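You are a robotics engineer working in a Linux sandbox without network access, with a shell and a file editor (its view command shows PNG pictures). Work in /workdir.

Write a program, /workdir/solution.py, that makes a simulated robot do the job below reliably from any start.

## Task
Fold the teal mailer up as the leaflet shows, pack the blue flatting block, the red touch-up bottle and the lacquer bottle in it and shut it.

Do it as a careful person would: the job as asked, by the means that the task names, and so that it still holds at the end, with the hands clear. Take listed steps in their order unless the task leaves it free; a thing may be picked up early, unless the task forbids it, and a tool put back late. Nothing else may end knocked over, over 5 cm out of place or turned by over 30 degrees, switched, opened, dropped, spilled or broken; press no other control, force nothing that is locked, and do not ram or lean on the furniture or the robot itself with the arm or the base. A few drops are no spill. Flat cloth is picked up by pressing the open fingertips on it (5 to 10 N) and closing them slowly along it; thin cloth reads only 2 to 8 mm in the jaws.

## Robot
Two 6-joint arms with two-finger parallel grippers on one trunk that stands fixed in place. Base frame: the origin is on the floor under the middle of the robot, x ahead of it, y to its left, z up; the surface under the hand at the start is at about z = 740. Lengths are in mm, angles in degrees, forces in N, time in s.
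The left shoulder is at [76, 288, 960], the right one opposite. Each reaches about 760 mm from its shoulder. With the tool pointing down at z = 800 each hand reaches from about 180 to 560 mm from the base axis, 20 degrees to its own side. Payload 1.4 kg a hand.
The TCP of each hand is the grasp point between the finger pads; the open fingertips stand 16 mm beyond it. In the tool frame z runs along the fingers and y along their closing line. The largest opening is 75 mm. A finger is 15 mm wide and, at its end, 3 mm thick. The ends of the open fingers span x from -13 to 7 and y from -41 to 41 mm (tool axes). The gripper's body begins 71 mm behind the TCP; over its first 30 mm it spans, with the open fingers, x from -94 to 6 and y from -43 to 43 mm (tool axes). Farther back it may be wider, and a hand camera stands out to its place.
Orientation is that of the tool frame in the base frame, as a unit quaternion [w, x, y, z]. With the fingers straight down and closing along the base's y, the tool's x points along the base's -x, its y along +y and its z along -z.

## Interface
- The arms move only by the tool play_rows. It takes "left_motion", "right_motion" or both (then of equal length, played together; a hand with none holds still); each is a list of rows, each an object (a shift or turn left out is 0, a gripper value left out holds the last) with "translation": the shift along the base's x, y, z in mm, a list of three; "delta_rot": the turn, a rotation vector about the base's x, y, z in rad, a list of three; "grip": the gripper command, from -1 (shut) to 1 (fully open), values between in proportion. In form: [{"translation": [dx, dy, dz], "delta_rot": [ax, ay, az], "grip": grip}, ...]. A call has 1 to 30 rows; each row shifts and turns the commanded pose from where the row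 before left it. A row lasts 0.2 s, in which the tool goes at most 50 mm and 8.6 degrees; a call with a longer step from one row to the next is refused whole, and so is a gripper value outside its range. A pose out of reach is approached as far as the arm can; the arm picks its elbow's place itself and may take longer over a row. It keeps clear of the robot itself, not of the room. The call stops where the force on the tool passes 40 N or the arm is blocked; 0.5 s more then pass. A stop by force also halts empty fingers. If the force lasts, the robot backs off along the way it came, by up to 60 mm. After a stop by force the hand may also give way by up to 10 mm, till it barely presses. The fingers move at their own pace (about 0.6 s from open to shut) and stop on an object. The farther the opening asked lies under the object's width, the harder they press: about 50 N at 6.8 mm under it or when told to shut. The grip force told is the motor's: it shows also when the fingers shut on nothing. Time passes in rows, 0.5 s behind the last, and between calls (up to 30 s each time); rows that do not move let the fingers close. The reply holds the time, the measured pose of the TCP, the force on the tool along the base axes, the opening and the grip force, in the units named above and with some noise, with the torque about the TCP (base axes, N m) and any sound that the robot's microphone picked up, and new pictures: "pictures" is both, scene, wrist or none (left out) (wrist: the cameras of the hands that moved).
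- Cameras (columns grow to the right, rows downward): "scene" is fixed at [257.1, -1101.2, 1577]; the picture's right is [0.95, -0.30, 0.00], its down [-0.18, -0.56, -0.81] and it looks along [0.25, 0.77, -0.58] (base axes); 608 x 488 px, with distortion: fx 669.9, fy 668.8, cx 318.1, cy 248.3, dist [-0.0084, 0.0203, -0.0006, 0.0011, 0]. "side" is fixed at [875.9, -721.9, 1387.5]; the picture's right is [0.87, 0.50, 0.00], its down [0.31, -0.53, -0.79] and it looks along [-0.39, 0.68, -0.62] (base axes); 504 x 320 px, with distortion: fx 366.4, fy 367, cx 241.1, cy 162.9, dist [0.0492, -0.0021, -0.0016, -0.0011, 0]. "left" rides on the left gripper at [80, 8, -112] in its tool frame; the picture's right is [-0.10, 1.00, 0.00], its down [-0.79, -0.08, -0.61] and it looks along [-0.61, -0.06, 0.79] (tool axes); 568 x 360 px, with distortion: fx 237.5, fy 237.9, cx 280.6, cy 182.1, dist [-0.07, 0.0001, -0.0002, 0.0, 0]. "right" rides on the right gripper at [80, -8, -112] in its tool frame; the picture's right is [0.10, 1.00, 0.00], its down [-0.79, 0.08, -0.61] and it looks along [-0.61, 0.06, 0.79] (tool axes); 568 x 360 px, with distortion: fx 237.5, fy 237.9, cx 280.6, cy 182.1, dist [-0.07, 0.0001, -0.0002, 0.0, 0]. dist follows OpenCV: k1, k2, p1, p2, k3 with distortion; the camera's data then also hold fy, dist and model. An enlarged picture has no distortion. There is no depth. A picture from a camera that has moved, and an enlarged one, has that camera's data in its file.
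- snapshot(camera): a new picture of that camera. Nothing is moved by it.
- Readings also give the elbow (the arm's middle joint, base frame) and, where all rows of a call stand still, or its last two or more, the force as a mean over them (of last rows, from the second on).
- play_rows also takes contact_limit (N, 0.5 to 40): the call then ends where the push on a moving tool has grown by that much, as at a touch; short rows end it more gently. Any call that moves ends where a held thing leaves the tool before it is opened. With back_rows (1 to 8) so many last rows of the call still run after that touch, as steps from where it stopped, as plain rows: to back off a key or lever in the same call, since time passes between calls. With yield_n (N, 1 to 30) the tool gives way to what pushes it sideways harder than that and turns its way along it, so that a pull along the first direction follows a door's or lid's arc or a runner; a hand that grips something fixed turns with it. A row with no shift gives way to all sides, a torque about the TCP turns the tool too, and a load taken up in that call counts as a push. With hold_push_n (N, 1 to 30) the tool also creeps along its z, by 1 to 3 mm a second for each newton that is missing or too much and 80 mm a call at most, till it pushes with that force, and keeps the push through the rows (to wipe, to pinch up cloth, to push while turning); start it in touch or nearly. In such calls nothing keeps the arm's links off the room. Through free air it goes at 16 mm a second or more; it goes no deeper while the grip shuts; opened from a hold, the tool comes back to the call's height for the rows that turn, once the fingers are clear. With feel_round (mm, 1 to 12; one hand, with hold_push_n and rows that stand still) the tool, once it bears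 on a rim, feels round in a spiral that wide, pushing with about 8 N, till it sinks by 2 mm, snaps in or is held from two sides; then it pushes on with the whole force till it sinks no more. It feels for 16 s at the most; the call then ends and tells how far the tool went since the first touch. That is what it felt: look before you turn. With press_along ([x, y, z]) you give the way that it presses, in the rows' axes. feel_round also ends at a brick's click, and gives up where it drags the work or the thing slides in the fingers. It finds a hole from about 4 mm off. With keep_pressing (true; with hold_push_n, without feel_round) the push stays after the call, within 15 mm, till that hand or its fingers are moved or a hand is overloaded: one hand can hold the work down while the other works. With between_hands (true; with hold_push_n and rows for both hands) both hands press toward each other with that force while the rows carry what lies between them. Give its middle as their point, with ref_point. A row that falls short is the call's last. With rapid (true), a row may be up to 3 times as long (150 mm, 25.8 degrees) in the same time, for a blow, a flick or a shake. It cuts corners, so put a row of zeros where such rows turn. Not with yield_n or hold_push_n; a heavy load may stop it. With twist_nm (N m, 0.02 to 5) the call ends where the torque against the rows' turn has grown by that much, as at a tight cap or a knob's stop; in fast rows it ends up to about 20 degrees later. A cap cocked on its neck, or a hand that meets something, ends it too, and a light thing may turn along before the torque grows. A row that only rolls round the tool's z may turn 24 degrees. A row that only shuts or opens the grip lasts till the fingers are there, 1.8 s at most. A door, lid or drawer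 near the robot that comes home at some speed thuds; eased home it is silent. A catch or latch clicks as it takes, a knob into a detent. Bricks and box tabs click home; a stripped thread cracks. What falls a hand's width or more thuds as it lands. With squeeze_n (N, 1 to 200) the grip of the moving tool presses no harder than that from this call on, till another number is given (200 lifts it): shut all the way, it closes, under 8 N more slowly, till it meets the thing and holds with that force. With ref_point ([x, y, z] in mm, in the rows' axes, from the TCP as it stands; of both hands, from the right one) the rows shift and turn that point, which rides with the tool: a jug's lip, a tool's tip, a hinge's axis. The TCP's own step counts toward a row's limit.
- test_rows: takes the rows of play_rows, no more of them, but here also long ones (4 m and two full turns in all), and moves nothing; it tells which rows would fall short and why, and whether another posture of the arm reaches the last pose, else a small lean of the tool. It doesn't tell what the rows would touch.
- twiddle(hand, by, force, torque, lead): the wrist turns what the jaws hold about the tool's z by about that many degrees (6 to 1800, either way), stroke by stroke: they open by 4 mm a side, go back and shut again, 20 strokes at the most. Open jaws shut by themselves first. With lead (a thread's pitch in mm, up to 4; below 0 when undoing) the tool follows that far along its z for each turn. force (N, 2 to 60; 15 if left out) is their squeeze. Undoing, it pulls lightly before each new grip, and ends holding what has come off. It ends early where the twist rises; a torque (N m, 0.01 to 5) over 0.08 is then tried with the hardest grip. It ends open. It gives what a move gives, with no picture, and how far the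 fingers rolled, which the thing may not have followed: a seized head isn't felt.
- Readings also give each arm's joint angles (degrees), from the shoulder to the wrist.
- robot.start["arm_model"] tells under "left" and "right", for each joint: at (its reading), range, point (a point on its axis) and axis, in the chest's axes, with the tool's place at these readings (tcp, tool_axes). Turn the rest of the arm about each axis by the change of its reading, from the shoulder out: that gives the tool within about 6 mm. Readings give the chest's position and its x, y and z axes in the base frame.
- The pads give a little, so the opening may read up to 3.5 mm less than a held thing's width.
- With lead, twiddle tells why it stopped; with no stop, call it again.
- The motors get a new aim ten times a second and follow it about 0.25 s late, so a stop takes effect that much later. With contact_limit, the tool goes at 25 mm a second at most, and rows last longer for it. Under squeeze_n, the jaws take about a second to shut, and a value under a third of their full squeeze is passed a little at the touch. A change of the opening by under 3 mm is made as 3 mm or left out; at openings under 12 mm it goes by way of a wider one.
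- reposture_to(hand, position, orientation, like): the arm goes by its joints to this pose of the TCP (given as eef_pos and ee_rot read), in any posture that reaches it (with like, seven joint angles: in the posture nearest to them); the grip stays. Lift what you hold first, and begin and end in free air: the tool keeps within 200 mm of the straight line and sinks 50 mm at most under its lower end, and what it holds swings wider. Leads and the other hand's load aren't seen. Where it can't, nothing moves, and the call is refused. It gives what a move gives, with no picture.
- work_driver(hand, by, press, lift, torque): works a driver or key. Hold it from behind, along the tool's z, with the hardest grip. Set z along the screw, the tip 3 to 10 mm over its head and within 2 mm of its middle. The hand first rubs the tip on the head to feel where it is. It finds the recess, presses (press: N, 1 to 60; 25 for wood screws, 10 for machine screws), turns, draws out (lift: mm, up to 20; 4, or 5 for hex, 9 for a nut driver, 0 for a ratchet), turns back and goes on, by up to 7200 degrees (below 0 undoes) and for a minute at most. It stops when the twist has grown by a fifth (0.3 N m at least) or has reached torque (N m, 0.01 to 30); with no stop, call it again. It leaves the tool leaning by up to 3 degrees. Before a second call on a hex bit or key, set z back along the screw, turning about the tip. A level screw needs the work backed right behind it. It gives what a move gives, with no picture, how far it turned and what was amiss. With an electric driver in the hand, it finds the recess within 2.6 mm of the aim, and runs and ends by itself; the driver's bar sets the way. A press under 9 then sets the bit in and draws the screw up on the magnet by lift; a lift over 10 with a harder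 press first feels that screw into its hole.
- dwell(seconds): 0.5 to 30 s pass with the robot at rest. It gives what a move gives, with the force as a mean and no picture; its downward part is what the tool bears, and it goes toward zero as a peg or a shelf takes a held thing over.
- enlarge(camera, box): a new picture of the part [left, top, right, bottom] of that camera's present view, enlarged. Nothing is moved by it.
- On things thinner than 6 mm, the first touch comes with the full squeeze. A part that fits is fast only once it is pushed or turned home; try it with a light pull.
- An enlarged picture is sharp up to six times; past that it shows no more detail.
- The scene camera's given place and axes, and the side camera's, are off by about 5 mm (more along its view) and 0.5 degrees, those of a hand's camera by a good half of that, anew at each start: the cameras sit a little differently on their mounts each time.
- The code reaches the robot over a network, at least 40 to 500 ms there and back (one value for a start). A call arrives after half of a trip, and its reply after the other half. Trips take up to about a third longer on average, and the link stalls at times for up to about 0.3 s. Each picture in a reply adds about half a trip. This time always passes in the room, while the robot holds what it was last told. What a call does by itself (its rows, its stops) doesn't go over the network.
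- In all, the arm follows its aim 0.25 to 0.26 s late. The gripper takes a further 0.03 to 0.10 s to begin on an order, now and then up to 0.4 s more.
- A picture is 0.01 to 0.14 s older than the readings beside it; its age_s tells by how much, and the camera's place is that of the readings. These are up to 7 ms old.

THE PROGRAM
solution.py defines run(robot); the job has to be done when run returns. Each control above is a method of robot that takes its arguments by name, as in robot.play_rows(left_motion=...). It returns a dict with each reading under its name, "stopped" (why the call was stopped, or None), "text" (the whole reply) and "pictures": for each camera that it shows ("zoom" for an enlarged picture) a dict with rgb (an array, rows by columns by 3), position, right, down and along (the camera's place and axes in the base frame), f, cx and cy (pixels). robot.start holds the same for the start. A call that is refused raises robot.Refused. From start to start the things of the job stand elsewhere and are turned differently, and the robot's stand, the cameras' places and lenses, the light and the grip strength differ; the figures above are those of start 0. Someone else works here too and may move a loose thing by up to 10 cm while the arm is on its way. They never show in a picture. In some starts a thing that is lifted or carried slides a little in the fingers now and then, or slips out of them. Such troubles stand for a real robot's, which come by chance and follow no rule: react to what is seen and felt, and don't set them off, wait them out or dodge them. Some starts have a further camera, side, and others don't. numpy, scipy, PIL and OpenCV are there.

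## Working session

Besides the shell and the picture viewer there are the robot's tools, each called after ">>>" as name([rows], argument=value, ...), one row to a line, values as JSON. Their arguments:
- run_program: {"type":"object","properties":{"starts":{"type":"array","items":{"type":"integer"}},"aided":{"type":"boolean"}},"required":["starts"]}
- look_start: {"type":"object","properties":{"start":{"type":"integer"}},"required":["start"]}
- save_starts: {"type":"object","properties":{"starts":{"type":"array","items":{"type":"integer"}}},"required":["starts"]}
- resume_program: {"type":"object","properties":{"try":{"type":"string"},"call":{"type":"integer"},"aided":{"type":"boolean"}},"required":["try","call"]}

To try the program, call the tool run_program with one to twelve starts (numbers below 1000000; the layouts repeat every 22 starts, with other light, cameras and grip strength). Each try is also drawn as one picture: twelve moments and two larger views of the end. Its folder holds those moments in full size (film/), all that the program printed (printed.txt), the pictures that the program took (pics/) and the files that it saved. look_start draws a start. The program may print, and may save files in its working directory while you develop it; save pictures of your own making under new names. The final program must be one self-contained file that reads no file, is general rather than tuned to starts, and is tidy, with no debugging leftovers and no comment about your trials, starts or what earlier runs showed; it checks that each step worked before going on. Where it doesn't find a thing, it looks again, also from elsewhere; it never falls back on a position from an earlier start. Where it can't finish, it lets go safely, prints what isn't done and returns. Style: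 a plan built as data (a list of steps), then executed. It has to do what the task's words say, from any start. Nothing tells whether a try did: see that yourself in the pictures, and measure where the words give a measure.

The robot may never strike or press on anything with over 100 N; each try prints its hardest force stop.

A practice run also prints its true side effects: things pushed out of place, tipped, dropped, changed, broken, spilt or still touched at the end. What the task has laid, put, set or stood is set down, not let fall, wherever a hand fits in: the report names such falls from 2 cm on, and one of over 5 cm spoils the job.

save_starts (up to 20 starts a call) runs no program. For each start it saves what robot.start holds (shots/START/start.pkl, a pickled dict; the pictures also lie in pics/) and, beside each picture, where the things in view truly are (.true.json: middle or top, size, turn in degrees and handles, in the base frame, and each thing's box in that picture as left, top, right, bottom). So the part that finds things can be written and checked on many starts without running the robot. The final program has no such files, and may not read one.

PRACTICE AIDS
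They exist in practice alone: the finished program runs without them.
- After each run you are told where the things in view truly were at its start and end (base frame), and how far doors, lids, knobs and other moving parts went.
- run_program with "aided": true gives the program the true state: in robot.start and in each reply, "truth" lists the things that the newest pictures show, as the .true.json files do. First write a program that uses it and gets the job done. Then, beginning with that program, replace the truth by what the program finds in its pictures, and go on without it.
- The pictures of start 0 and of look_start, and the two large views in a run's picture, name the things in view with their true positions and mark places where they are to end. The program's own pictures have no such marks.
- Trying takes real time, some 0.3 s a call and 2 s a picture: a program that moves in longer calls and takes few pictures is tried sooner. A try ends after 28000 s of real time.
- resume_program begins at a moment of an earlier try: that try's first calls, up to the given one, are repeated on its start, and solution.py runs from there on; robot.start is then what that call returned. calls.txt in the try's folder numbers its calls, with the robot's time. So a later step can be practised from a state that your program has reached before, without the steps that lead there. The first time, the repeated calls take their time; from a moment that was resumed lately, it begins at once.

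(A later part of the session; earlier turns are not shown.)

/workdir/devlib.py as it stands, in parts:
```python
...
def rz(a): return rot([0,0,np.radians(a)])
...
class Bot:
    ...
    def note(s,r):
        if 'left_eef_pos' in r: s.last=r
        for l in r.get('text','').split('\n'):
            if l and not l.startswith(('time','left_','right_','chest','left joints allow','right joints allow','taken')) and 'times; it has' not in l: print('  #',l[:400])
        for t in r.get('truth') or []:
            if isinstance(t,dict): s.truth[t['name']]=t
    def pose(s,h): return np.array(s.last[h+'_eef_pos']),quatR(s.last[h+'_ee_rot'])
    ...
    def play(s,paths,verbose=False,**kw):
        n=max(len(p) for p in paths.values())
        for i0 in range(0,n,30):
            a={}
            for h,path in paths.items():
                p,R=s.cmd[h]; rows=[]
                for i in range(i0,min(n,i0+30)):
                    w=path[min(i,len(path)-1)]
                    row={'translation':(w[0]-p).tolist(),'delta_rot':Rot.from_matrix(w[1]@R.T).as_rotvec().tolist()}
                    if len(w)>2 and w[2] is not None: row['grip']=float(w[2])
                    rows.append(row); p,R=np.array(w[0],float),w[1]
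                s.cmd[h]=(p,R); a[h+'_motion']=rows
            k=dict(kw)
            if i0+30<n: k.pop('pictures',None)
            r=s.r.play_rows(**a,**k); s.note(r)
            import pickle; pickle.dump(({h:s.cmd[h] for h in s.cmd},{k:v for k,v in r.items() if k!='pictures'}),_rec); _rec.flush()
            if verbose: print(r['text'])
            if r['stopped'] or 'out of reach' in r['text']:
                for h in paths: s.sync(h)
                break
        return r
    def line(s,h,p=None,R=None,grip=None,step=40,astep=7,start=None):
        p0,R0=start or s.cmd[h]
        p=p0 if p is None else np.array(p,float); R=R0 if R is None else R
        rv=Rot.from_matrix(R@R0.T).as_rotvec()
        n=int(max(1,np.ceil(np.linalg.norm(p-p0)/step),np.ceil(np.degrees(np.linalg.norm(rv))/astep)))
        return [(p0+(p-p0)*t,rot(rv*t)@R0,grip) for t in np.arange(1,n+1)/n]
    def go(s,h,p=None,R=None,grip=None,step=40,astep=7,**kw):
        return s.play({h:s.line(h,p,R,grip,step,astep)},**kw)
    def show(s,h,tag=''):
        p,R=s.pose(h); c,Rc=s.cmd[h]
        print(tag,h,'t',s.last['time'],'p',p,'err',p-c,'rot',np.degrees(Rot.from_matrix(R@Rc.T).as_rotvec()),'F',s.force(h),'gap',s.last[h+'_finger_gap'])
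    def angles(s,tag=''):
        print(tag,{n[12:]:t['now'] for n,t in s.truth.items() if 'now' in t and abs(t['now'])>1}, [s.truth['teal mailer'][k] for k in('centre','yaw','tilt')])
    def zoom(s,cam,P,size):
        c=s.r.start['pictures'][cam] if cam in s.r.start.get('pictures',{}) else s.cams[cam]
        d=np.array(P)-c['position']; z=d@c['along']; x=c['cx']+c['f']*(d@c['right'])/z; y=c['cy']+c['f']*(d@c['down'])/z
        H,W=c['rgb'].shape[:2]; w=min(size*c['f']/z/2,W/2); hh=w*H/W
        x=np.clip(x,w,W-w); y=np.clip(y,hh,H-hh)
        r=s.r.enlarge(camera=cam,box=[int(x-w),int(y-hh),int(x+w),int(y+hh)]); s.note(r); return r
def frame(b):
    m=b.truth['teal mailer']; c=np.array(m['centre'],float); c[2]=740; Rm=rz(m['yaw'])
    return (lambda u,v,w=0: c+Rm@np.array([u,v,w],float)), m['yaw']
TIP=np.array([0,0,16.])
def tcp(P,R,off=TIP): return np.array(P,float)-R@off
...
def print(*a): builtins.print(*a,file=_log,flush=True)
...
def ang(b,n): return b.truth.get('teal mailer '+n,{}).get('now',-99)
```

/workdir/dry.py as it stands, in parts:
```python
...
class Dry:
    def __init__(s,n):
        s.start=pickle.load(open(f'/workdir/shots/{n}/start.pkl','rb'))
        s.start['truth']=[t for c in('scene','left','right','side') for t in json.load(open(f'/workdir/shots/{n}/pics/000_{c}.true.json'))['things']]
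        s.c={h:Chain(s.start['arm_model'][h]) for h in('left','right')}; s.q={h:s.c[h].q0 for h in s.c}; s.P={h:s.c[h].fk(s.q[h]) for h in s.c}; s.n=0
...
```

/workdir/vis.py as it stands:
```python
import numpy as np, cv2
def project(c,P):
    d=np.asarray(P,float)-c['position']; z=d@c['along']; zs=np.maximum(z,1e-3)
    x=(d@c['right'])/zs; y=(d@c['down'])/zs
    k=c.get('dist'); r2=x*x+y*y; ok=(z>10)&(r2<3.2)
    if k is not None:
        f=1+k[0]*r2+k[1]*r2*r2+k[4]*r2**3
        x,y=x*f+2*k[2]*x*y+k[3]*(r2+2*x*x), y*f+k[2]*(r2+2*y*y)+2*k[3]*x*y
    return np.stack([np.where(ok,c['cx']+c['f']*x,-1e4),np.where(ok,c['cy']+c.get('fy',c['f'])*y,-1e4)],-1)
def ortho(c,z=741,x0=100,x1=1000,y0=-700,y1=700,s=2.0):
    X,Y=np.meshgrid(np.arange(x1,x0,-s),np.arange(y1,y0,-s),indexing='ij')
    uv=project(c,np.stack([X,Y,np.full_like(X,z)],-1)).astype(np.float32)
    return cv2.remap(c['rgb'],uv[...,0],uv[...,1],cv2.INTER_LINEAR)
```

```bash
cd /workdir
python3 - <<'E'
import pickle,cv2,numpy as np
from vis import *
ims=[]
for n in range(20):
    s=pickle.load(open(f'shots/{n}/start.pkl','rb')); im=ortho(s['pictures']['scene'],740,100,900,-700,700,4.0).copy()
    for x in (200,300,400): 
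        r=int((900-x)/4); im[r,::6]=(255,0,0)
    for y in (-500,0,500): im[::6,int((700-y)/4)]=(255,0,0)
    cv2.putText(im,str(n),(3,16),0,0.6,(255,255,0),2); ims.append(im)
cv2.imwrite('tmp/m.png',np.vstack([np.hstack(ims[i:i+4]) for i in range(0,20,4)])[...,::-1])
E
```

```text
(no output)
```

View /workdir/tmp/m.png

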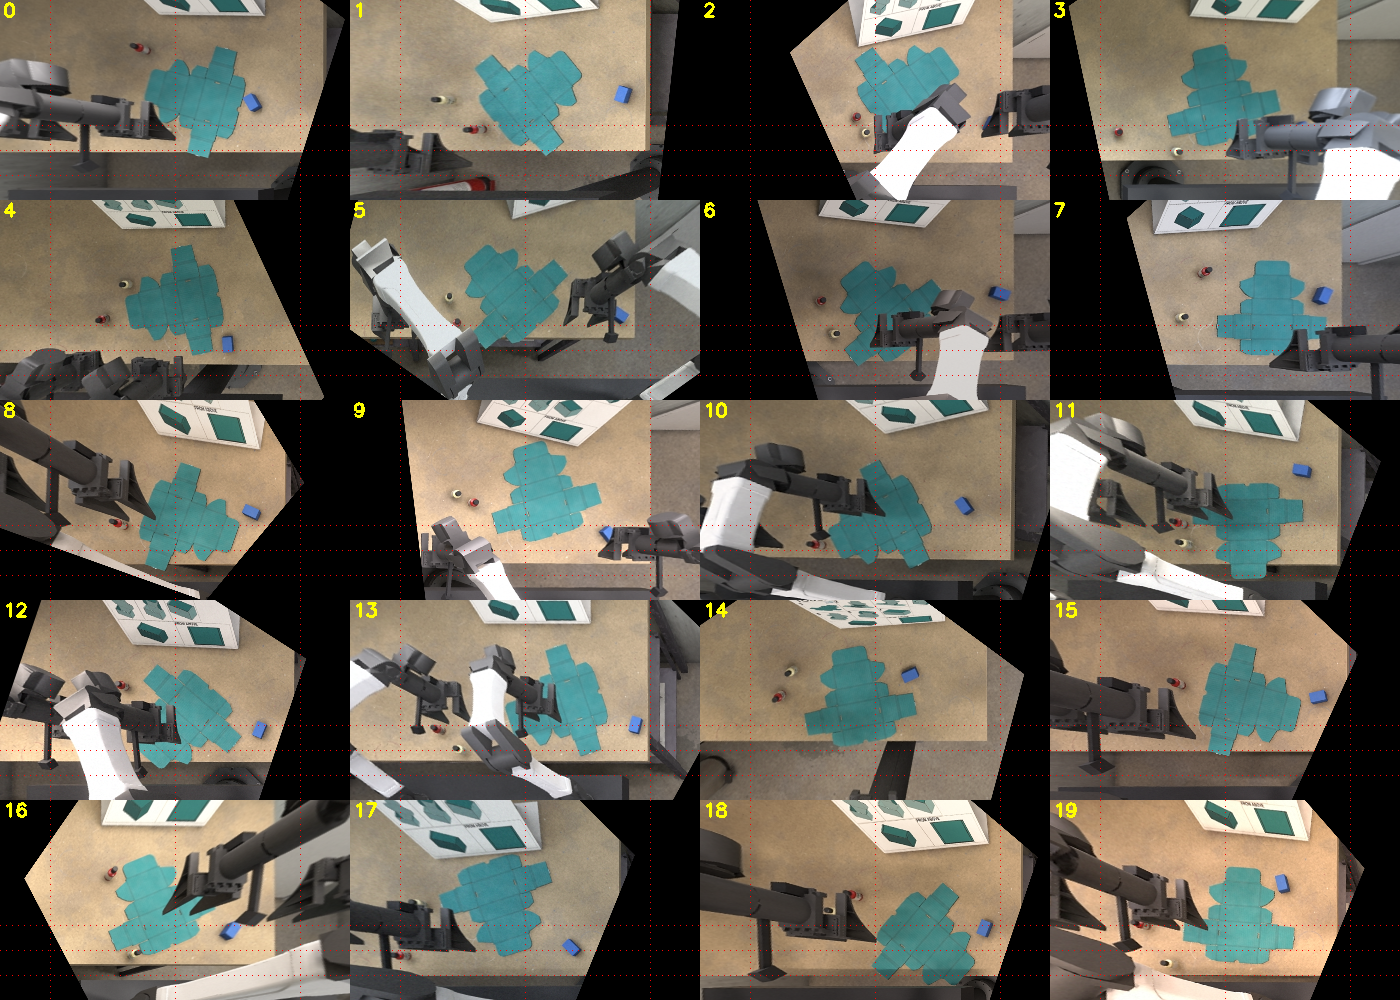

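```bash
cd /workdir
cat >> devlib.py <<'E'
def G(gap): return float(np.clip(gap/37.5-1,-1,1))
def unit(v): v=np.array(v,float); return v/np.linalg.norm(v)
def lean(d,tau,cam=(-1,0,0)):
    """tool pointing along horizontal d by tau from vertical, closing line in that plane"""
    d=unit([d[0],d[1],0]); t=np.radians(tau); z=d*np.sin(t)+np.array([0,0,-np.cos(t)]); x=np.cross([0,0,1],d)
    if x@np.array(cam)<0: x=-x
    return np.column_stack([x,np.cross(z,x),z])
def low(R,d,gap):
    """offset of the inner corner of the trailing (lower) fingertip"""
    s=-np.sign(R[:,1]@(unit([d[0],d[1],0])+[0,0,1])); return np.array([0,s*gap/2,16.])
def local(b,P):
    M,yaw=frame(b); return rz(-yaw)@(P-M(0,0))
E
cat > e.py <<'E'
def run(robot):
    b=Bot(robot); M,yaw=frame(b); V=M(0,1)-M(0,0); A,B='left','right'
    RH=lean(V,52); RE=lean(-V,16); gap=40; off=low(RE,-V,gap)
    b.play({A:b.line(A,tcp(M(0,-25,40),RH),RH,-1),B:b.line(B,tcp(M(0,282,30),RE,off),RE,G(gap))})
    b.go(A,tcp(M(0,-25,10),RH)); b.go(A,tcp(M(0,-25,-25),RH),step=5); b.show(A); print(local(b,b.pose(A)[0]+b.pose(A)[1]@TIP))
    def tip(h,off): return local(b,b.pose(h)[0]+b.pose(h)[1]@off)
    for over in (20,30,14):
        M,yaw=frame(b)
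        b.go(B,tcp(M(0,282,30),RE,off),RE); b.go(B,tcp(M(0,282,8),RE,off)); b.go(B,tcp(M(0,282,-6),RE,off),step=4); z0=tip(B,off)[2]; print('touch',tip(B,off))
        b.go(B,tcp(M(0,267-over,z0-5),RE,off),step=5,pictures='wrist'); print('at edge',tip(B,off)); b.angles()
        for phs in ((4,8,12),(16,20,25),(30,35,40),(45,50,55),(60,65,70)):
            b.play({B:[(tcp(M(0,208.6+(58.4-over)*np.cos(t),z0+2+(58.4-4)*np.sin(t)),RE,off),RE) for t in np.radians(phs)]}); print(phs[-1],tip(B,off)); b.angles()
            if ang(b,'tuck flap')<2: break
        b.go(B,b.cmd[B][0]+V*40+[0,0,25],pictures='wrist'); b.angles('free')
        if ang(b,'tuck flap')>12: break
    if ang(b,'tuck flap')<12 and 'dry' not in os.getcwd(): return
    M,yaw=frame(b); RP=lean(-V,65)
    def P(v,w): return (tcp(M(0,v,w),RP),RP)
    b.go(B,*P(290,60),-1); b.go(B,*P(285,12)); b.go(B,*P(235,12),step=10); b.angles('under')
    def way(pts,step=15):
        path=[]; s=b.cmd[B]
        for p in pts: path+=b.line(B,*P(*p),step=step,start=s); s=path[-1][:2]
        b.play({B:path}); print(pts[-1],tip(B,TIP)); b.angles()
    def pol(ph,r): t=np.radians(ph); return (49+r*np.cos(t)+4*np.sin(t),r*np.sin(t))
    way([(215,35),pol(20,165),pol(35,160)]); way([pol(40,110)]); way([pol(50,50)]); b.zoom('scene',M(0,40,60),450)
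    way([pol(70,48),pol(90,48)]); way([pol(110,48),pol(125,48)]); way([pol(140,48)]); way([pol(152,48)]); b.zoom('scene',M(0,40,60),450)
    b.note(robot.dwell(seconds=25)); b.angles()
    way([pol(125,48),pol(95,48),pol(60,48)]); b.note(robot.snapshot(camera='scene')); b.angles()
E
cat devlib.py e.py > solution.py && python3 dry.py 8 | awk 'NR%3==0' | head -30
```

```text
(no output)
```

```bash
cd /workdir && ls && cat devlib.py && cat e.py
```

```text
devlib.py
dry.py
e.py
kin.py
mont.py
pics
runs
shots
solution.py
start0
tmp
vis.py
import numpy as np, cv2, json
from scipy.spatial.transform import Rotation as Rot
np.set_printoptions(precision=1,suppress=True,linewidth=200)
DOWN=np.diag([-1.,1,-1])
def rot(v): return Rot.from_rotvec(v).as_matrix()
def rz(a): return rot([0,0,np.radians(a)])
def ry(a): return rot([0,np.radians(a),0])
def rx(a): return rot([np.radians(a),0,0])
def quatR(q): return Rot.from_quat([q[1],q[2],q[3],q[0]]).as_matrix()
def tool(yaw=0,tilt=0,roll=0):
    return rz(yaw)@ry(-tilt)@DOWN@rz(-roll)
class Bot:
    def __init__(s,robot):
        s.r=robot; s.last=robot.start; s.cmd={}; s.truth={}
        s.note(robot.start)
        for h in('left','right'): s.sync(h)
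    def note(s,r):
        if 'left_eef_pos' in r: s.last=r
        for l in r.get('text','').split('\n'):
            if l and not l.startswith(('time','left_','right_','chest','left joints allow','right joints allow','taken')) and 'times; it has' not in l: print('  #',l[:400])
        for t in r.get('truth') or []:
            if isinstance(t,dict): s.truth[t['name']]=t
    def pose(s,h): return np.array(s.last[h+'_eef_pos']),quatR(s.last[h+'_ee_rot'])
    def sync(s,h): s.cmd[h]=s.pose(h)
    def force(s,h): return np.array(s.last[h+'_force'])
    def play(s,paths,verbose=False,**kw):
        n=max(len(p) for p in paths.values())
        for i0 in range(0,n,30):
            a={}
            for h,path in paths.items():
                p,R=s.cmd[h]; rows=[]
                for i in range(i0,min(n,i0+30)):
                    w=path[min(i,len(path)-1)]
                    row={'translation':(w[0]-p).tolist(),'delta_rot':Rot.from_matrix(w[1]@R.T).as_rotvec().tolist()}
                    if len(w)>2 and w[2] is not None: row['grip']=float(w[2])
                    rows.append(row); p,R=np.array(w[0],float),w[1]
                s.cmd[h]=(p,R); a[h+'_motion']=rows
            k=dict(kw)
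            if i0+30<n: k.pop('pictures',None)
            r=s.r.play_rows(**a,**k); s.note(r)
            import pickle; pickle.dump(({h:s.cmd[h] for h in s.cmd},{k:v for k,v in r.items() if k!='pictures'}),_rec); _rec.flush()
            if verbose: print(r['text'])
            if r['stopped'] or 'out of reach' in r['text']:
                for h in paths: s.sync(h)
                break
        return r
    def line(s,h,p=None,R=None,grip=None,step=40,astep=7,start=None):
        p0,R0=start or s.cmd[h]
        p=p0 if p is None else np.array(p,float); R=R0 if R is None else R
        rv=Rot.from_matrix(R@R0.T).as_rotvec()
        n=int(max(1,np.ceil(np.linalg.norm(p-p0)/step),np.ceil(np.degrees(np.linalg.norm(rv))/astep)))
        return [(p0+(p-p0)*t,rot(rv*t)@R0,grip) for t in np.arange(1,n+1)/n]
    def go(s,h,p=None,R=None,grip=None,step=40,astep=7,**kw):
        return s.play({h:s.line(h,p,R,grip,step,astep)},**kw)
    def show(s,h,tag=''):
        p,R=s.pose(h); c,Rc=s.cmd[h]
        print(tag,h,'t',s.last['time'],'p',p,'err',p-c,'rot',np.degrees(Rot.from_matrix(R@Rc.T).as_rotvec()),'F',s.force(h),'gap',s.last[h+'_finger_gap'])
    def angles(s,tag=''):
        print(tag,{n[12:]:t['now'] for n,t in s.truth.items() if 'now' in t and abs(t['now'])>1}, [s.truth['teal mailer'][k] for k in('centre','yaw','tilt')])
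    def zoom(s,cam,P,size):
        c=s.r.start['pictures'][cam] if cam in s.r.start.get('pictures',{}) else s.cams[cam]
        d=np.array(P)-c['position']; z=d@c['along']; x=c['cx']+c['f']*(d@c['right'])/z; y=c['cy']+c['f']*(d@c['down'])/z
        H,W=c['rgb'].shape[:2]; w=min(size*c['f']/z/2,W/2); hh=w*H/W
        x=np.clip(x,w,W-w); y=np.clip(y,hh,H-hh)
        r=s.r.enlarge(camera=cam,box=[int(x-w),int(y-hh),int(x+w),int(y+hh)]); s.note(r); return r
def frame(b):
    m=b.truth['teal mailer']; c=np.array(m['centre'],float); c[2]=740; Rm=rz(m['yaw'])
    return (lambda u,v,w=0: c+Rm@np.array([u,v,w],float)), m['yaw']
TIP=np.array([0,0,16.])
def tcp(P,R,off=TIP): return np.array(P,float)-R@off
import builtins
_log=open('log.txt','w'); _rec=open('rec.pkl','wb')
def print(*a): builtins.print(*a,file=_log,flush=True)
def hold(b,h,P,R,d=12):
    b.go(h,tcp(P+[0,0,10],R),R); b.go(h,tcp(P+[0,0,-d],R),R,step=5); b.show(h,'hold')

import os
START=int(os.getcwd().split('start')[-1].split('_')[0])
def ang(b,n): return b.truth.get('teal mailer '+n,{}).get('now',-99)
def G(gap): return float(np.clip(gap/37.5-1,-1,1))
def unit(v): v=np.array(v,float); return v/np.linalg.norm(v)
def lean(d,tau,cam=(-1,0,0)):
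    """tool pointing along horizontal d by tau from vertical, closing line in that plane"""
    d=unit([d[0],d[1],0]); t=np.radians(tau); z=d*np.sin(t)+np.array([0,0,-np.cos(t)]); x=np.cross([0,0,1],d)
    if x@np.array(cam)<0: x=-x
    return np.column_stack([x,np.cross(z,x),z])
def low(R,d,gap):
    """offset of the inner corner of the trailing (lower) fingertip"""
    s=-np.sign(R[:,1]@(unit([d[0],d[1],0])+[0,0,1])); return np.array([0,s*gap/2,16.])
def local(b,P):
    M,yaw=frame(b); return rz(-yaw)@(P-M(0,0))
def run(robot):
    b=Bot(robot); M,yaw=frame(b); V=M(0,1)-M(0,0); A,B='left','right'
    RH=lean(V,52); RE=lean(-V,16); gap=40; off=low(RE,-V,gap)
    b.play({A:b.line(A,tcp(M(0,-25,40),RH),RH,-1),B:b.line(B,tcp(M(0,282,30),RE,off),RE,G(gap))})
    b.go(A,tcp(M(0,-25,10),RH)); b.go(A,tcp(M(0,-25,-25),RH),step=5); b.show(A); print(local(b,b.pose(A)[0]+b.pose(A)[1]@TIP))
    def tip(h,off): return local(b,b.pose(h)[0]+b.pose(h)[1]@off)
    for over in (20,30,14):
        M,yaw=frame(b)
        b.go(B,tcp(M(0,282,30),RE,off),RE); b.go(B,tcp(M(0,282,8),RE,off)); b.go(B,tcp(M(0,282,-6),RE,off),step=4); z0=tip(B,off)[2]; print('touch',tip(B,off))
        b.go(B,tcp(M(0,267-over,z0-5),RE,off),step=5,pictures='wrist'); print('at edge',tip(B,off)); b.angles()
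        for phs in ((4,8,12),(16,20,25),(30,35,40),(45,50,55),(60,65,70)):
            b.play({B:[(tcp(M(0,208.6+(58.4-over)*np.cos(t),z0+2+(58.4-4)*np.sin(t)),RE,off),RE) for t in np.radians(phs)]}); print(phs[-1],tip(B,off)); b.angles()
            if ang(b,'tuck flap')<2: break
        b.go(B,b.cmd[B][0]+V*40+[0,0,25],pictures='wrist'); b.angles('free')
        if ang(b,'tuck flap')>12: break
    if ang(b,'tuck flap')<12 and 'dry' not in os.getcwd(): return
    M,yaw=frame(b); RP=lean(-V,65)
    def P(v,w): return (tcp(M(0,v,w),RP),RP)
    b.go(B,*P(290,60),-1); b.go(B,*P(285,12)); b.go(B,*P(235,12),step=10); b.angles('under')
    def way(pts,step=15):
        path=[]; s=b.cmd[B]
        for p in pts: path+=b.line(B,*P(*p),step=step,start=s); s=path[-1][:2]
        b.play({B:path}); print(pts[-1],tip(B,TIP)); b.angles()
    def pol(ph,r): t=np.radians(ph); return (49+r*np.cos(t)+4*np.sin(t),r*np.sin(t))
    way([(215,35),pol(20,165),pol(35,160)]); way([pol(40,110)]); way([pol(50,50)]); b.zoom('scene',M(0,40,60),450)
    way([pol(70,48),pol(90,48)]); way([pol(110,48),pol(125,48)]); way([pol(140,48)]); way([pol(152,48)]); b.zoom('scene',M(0,40,60),450)
    b.note(robot.dwell(seconds=25)); b.angles()
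    way([pol(125,48),pol(95,48),pol(60,48)]); b.note(robot.snapshot(camera='scene')); b.angles()
```

View /workdir/tmp/leaf.png

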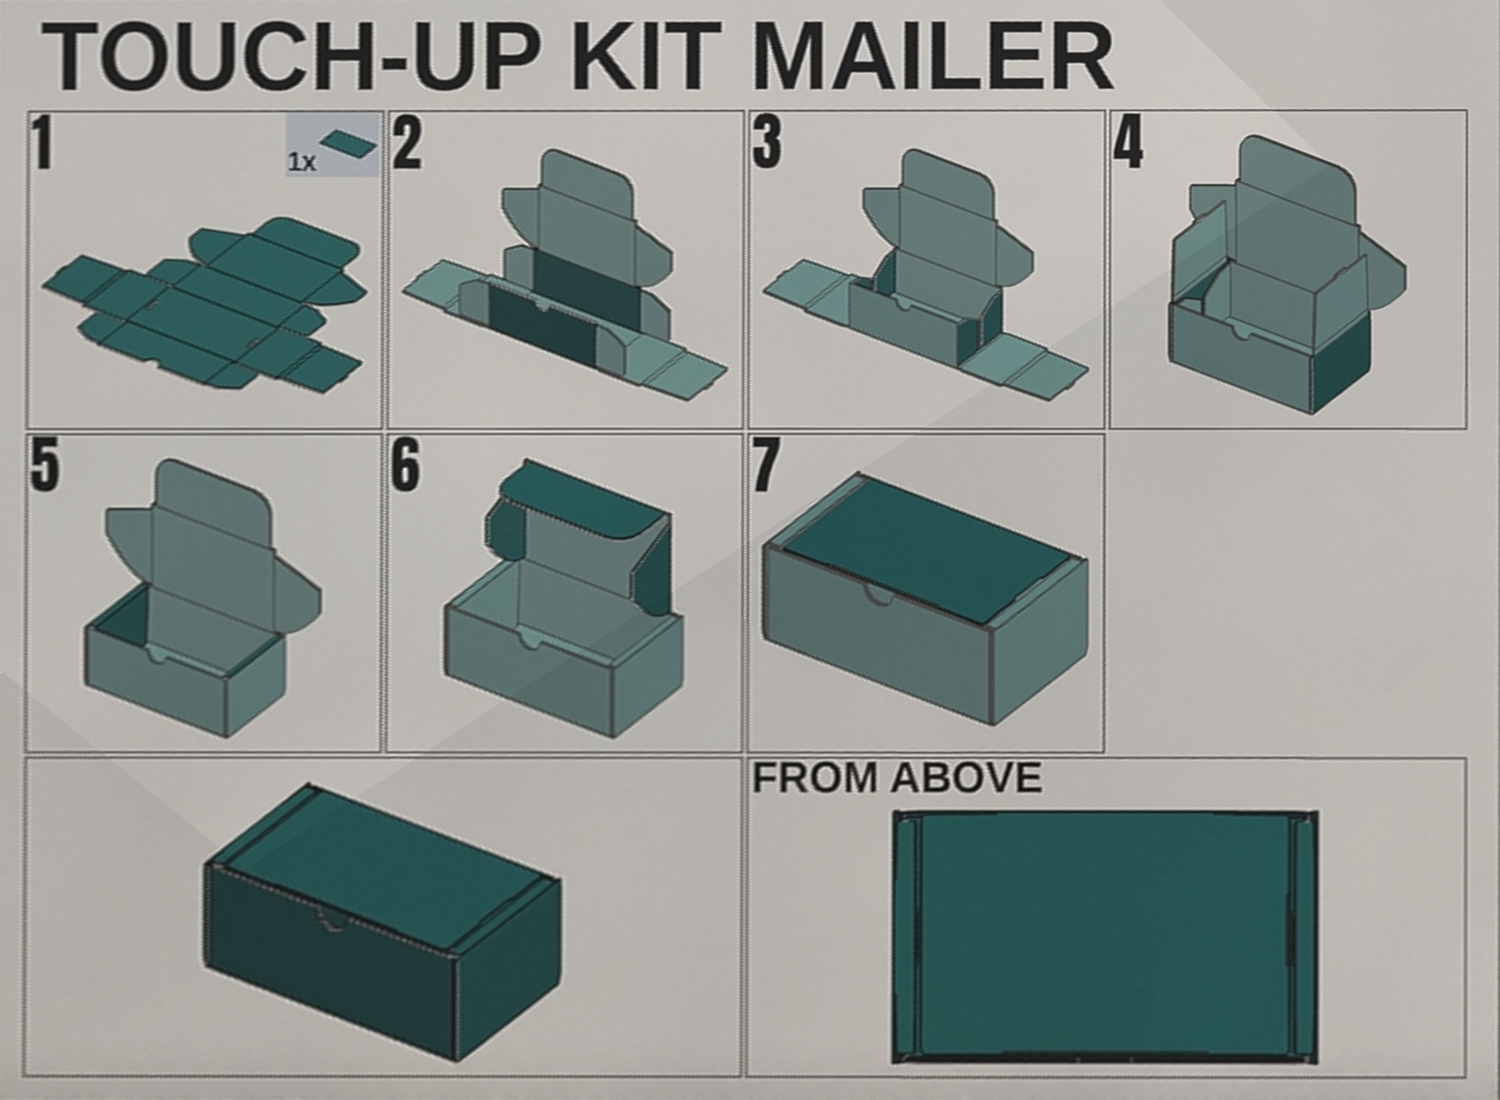

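>>> run_program(starts=[8], aided=true)

```text
start 8: the program ran to its end; ended at 28 s after 21 calls; force stops 0; side effects: kit box is still touched; picture: runs/022_start8/film.png
truly, at the start (base frame, mm): teal mailer middle [442.0, 18.0, 741.0], turned 162.0 degrees; blue flatting block middle [456.0, -307.0, 750.0], turned -114.0 degrees; teal mailer inside top [440.0, 15.0, 743.0], turned 162.0 degrees; red touch-up bottle middle [403.0, 218.0, 760.0], turned 129.0 degrees; lacquer bottle middle [560.0, 326.0, 760.0], turned -149.0 degrees; teal mailer right lid wing middle [298.0, -103.0, 741.0], turned to 0.0 degrees (shut 90.0, open 0.0); teal mailer right back ear middle [318.0, -25.0, 741.0], turned to 0.0 degrees (shut 90.0, open 0.0); teal mailer right front ear middle [368.0, 127.0, 741.0], turned to -0.0 degrees (shut 90.0, open 0.0); teal mailer lid middle [391.0, -135.0, 741.0], turned to -0.0 degrees (shut 90.0, open 0.0); teal mailer back wall middle [416.0, -59.0, 741.0], turned to -0.0 degrees (shut 90.0, open 0.0); teal mailer tuck flap middle [367.0, -207.0, 741.0], turned to -0.0 degrees (shut 90.0, open 0.0); teal mailer right wall top middle [295.0, 67.0, 741.0], turned to -0.0 degrees (shut 90.0, open 0.0); teal mailer right outer wall middle [329.0, 56.0, 741.0], turned to -0.0 degrees (shut 90.0, open 0.0); teal mailer right inner wall middle [262.0, 78.0, 741.0], turned to -0.0 degrees (shut 90.0, open 0.0); teal mailer front wall middle [467.0, 95.0, 741.0], turned to 0.0 degrees (shut 90.0, open 0.0); teal mailer left lid wing middle [484.0, -165.0, 741.0], turned to 0.0 degrees (shut 90.0, open 0.0)
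truly, at the end (base frame, mm): teal mailer middle [443.0, 20.0, 741.0], turned 161.0 degrees; blue flatting block middle [456.0, -307.0, 750.0], turned -114.0 degrees; teal mailer inside top [441.0, 16.0, 743.0], turned 161.0 degrees; red touch-up bottle middle [403.0, 218.0, 760.0], turned 129.0 degrees; lacquer bottle middle [560.0, 326.0, 760.0], turned -149.0 degrees; teal mailer front wall middle [469.0, 97.0, 742.0], turned to 0.1 degrees (shut 90.0, open 0.0); teal mailer tuck flap middle [365.0, -204.0, 742.0], turned to -0.0 degrees (shut 90.0, open 0.0); teal mailer left front ear middle [567.0, 62.0, 742.0], turned to 0.0 degrees (shut 90.0, open 0.0); teal mailer right front ear middle [371.0, 130.0, 742.0], turned to 0.0 degrees (shut 90.0, open 0.0); teal mailer back wall middle [416.0, -57.0, 741.0], turned to -0.0 degrees (shut 90.0, open 0.0); teal mailer left outer wall middle [555.0, -19.0, 742.0], turned to 0.1 degrees (shut 90.0, open 0.0); teal mailer lid middle [390.0, -132.0, 742.0], turned to 0.4 degrees (shut 90.0, open 0.0); teal mailer right outer wall middle [331.0, 59.0, 742.0], turned to 0.0 degrees (shut 90.0, open 0.0); teal mailer left back ear middle [515.0, -89.0, 742.0], turned to 0.0 degrees (shut 90.0, open 0.0); teal mailer left wall top middle [589.0, -30.0, 742.0], turned to -0.0 degrees (shut 90.0, open 0.0); teal mailer right back ear middle [318.0, -21.0, 742.0], turned to 0.0 degrees (shut 90.0, open 0.0)
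truly, parts that move: teal mailer right lid wing turns from 90 (shut) to 0 (open) degrees: 0 at the start, 0 to 0 on the way, -0 at the end; teal mailer right back ear turns from 90 (shut) to 0 (open) degrees: 0 at the start, 0 to 0 on the way, 0 at the end; teal mailer right front ear turns from 90 (shut) to 0 (open) degrees: -0 at the start, -0 to -0 on the way, 0 at the end; teal mailer lid turns from 90 (shut) to 0 (open) degrees: -0 at the start, -0 to 0.9 on the way, 0.4 at the end; teal mailer back wall turns from 90 (shut) to 0 (open) degrees: -0 at the start, -0 to 1 on the way, -0 at the end; teal mailer tuck flap turns from 90 (shut) to 0 (open) degrees: -0 at the start, -0 to 0.1 on the way, -0 at the end; teal mailer right wall top turns from 90 (shut) to 0 (open) degrees: -0 at the start, -0 to -0 on the way, -0 at the end; teal mailer right outer wall turns from 90 (shut) to 0 (open) degrees: -0 at the start, -0 to -0 on the way, 0 at the end
```

```bash
cd /workdir && cat runs/022*/log.txt; ls runs/022*/ runs/022*/pics
```

```text
 left t 5.0 p [456.2  48.1 751.4] err [ 2.6 -5.7 26.5] rot [-3.2  1.   0.6] F [-2.6  1.6  4.5] gap 0.0
[ -4.3 -19.9   2.3]
touch [ -1.2 282.3   0.7]
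at edge [  0.2 273.3  -0.2]
 {} [[442.0, 18.0, 741.0], 162.0, 0]
12 [  5.6 254.    9.7]
 {} [[442.0, 18.0, 741.0], 162.0, 0]
free {} [[442.0, 18.0, 741.0], 162.0, 0]
touch [ -2.1 283.4   0.8]
at edge [  1.1 260.3  -0.2]
 {} [[442.0, 18.0, 741.0], 162.0, 0]
12 [  0.2 259.1   6.5]
 {} [[443.0, 20.0, 741.0], 161.0, 0]
free {} [[443.0, 20.0, 741.0], 161.0, 0]
touch [ -2.3 280.9   0.8]
at edge [  2.4 261.5   1.1]
 {} [[443.0, 20.0, 741.0], 161.0, 0]
12 [  2.5 260.8   8.6]
 {} [[443.0, 20.0, 741.0], 161.0, 0]
free {} [[443.0, 20.0, 741.0], 161.0, 0]
runs/022_start8/:
calls.txt
film
film.png
log.txt
pics
printed.txt
rec.pkl
solution.py

runs/022_start8/pics:
000_left.json
000_left.png
000_right.json
000_right.png
000_scene.json
000_scene.png
000_side.json
000_side.png
008_right.json
008_right.png
011_right.json
011_right.png
015_right.json
015_right.png
018_right.json
018_right.png
023_right.json
023_right.png
025_right.json
025_right.png
```

```bash
cd /workdir && python mont.py tmp/m.png 3 1700 runs/022_start8/pics/008_right.png runs/022_start8/pics/011_right.png runs/022_start8/pics/015_right.png runs/022_start8/pics/018_right.png runs/022_start8/pics/023_right.png runs/022_start8/pics/025_right.png; cat mont.py; cat runs/022_start8/calls.txt
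```

```text
import sys, glob, cv2, numpy as np, os
# mont.py out cols width files...
out=sys.argv[1]; cols=int(sys.argv[2]); w=int(sys.argv[3]); fs=sys.argv[4:]
ims=[]
for f in fs:
    im=cv2.imread(f); im=cv2.resize(im,(w,int(im.shape[0]*w/im.shape[1])),interpolation=cv2.INTER_AREA if w<im.shape[1] else cv2.INTER_CUBIC)
    cv2.putText(im,os.path.basename(f)[:-4],(3,14),0,0.5,(0,255,255),1); ims.append(im)
while len(ims)%cols: ims.append(np.zeros_like(ims[-1]))
rows=[]
for i in range(0,len(ims),cols):
    h=max(m.shape[0] for m in ims[i:i+cols]); rows.append(np.hstack([np.pad(m,((0,h-m.shape[0]),(0,0),(0,0))) for m in ims[i:i+cols]]))
cv2.imwrite(out,np.vstack(rows))
1 2.2 s play_rows
2 3.0 s play_rows
3 5.0 s play_rows
4 5.8 s play_rows
5 6.6 s play_rows
6 8.0 s play_rows
7 10.2 s play_rows
8 11.4 s play_rows
9 12.4 s play_rows
10 13.2 s play_rows
11 14.0 s play_rows
12 15.4 s play_rows
13 18.2 s play_rows
14 19.5 s play_rows
15 20.5 s play_rows
16 21.3 s play_rows
17 22.1 s play_rows
18 23.5 s play_rows
19 25.3 s play_rows
20 26.6 s play_rows
21 27.6 s play_rows
```

View /workdir/tmp/m.png

```text
read_image /workdir/tmp/m.png failed: ret.returncode=1, ret.stderr=b'convert: the picture is 5100x2154 pixels; each side may be at most 4096\n'
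```

View /workdir/runs/022_start8/film.png

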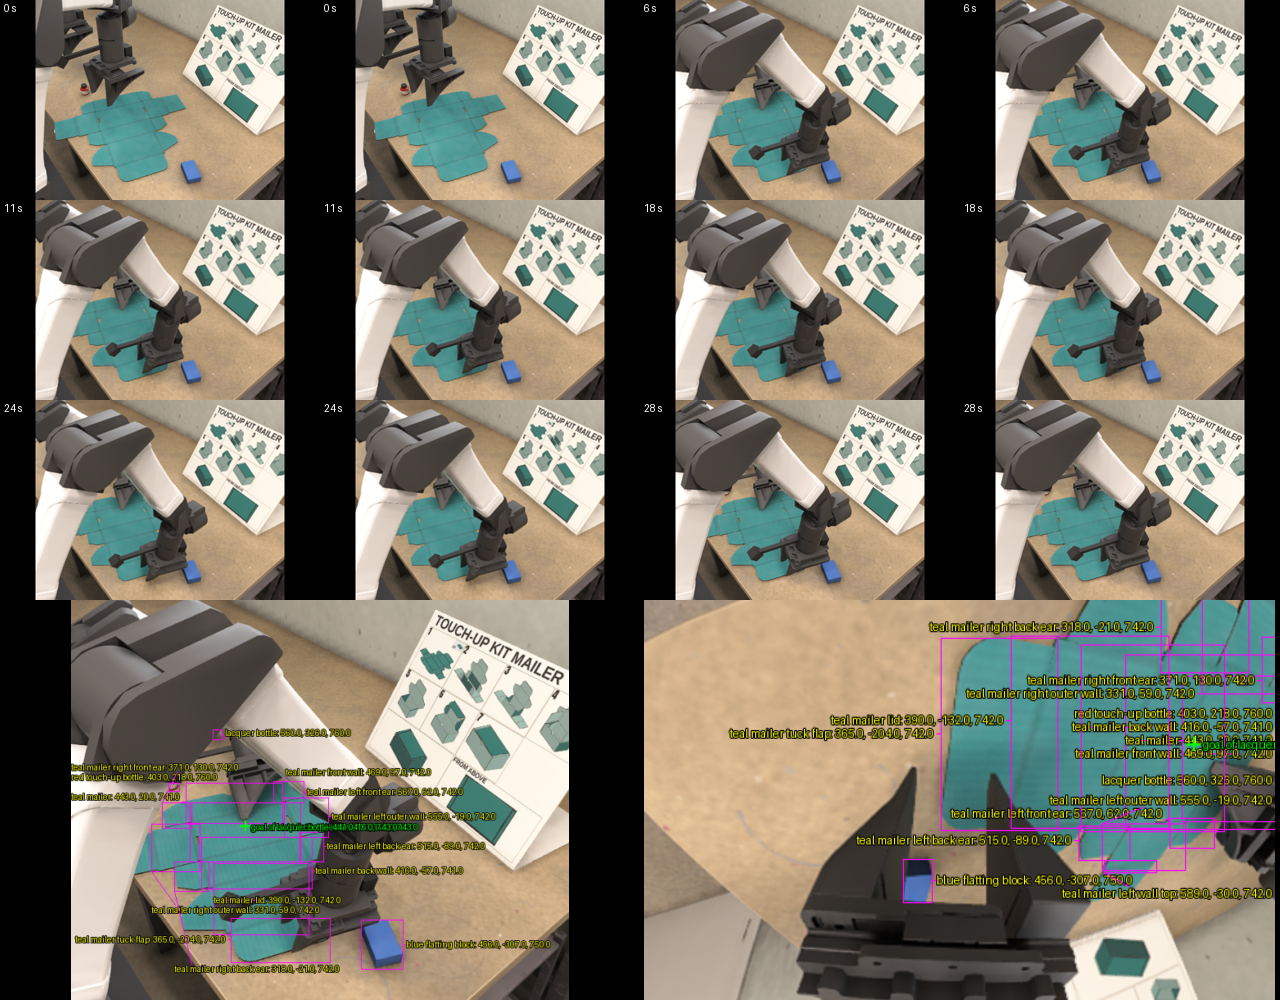

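```bash
cd /workdir && python mont.py tmp/m.png 3 568 runs/022_start8/pics/008_right.png runs/022_start8/pics/011_right.png runs/022_start8/pics/015_right.png runs/022_start8/pics/018_right.png runs/022_start8/pics/023_right.png runs/022_start8/pics/025_right.png
```

```text
(no output)
```

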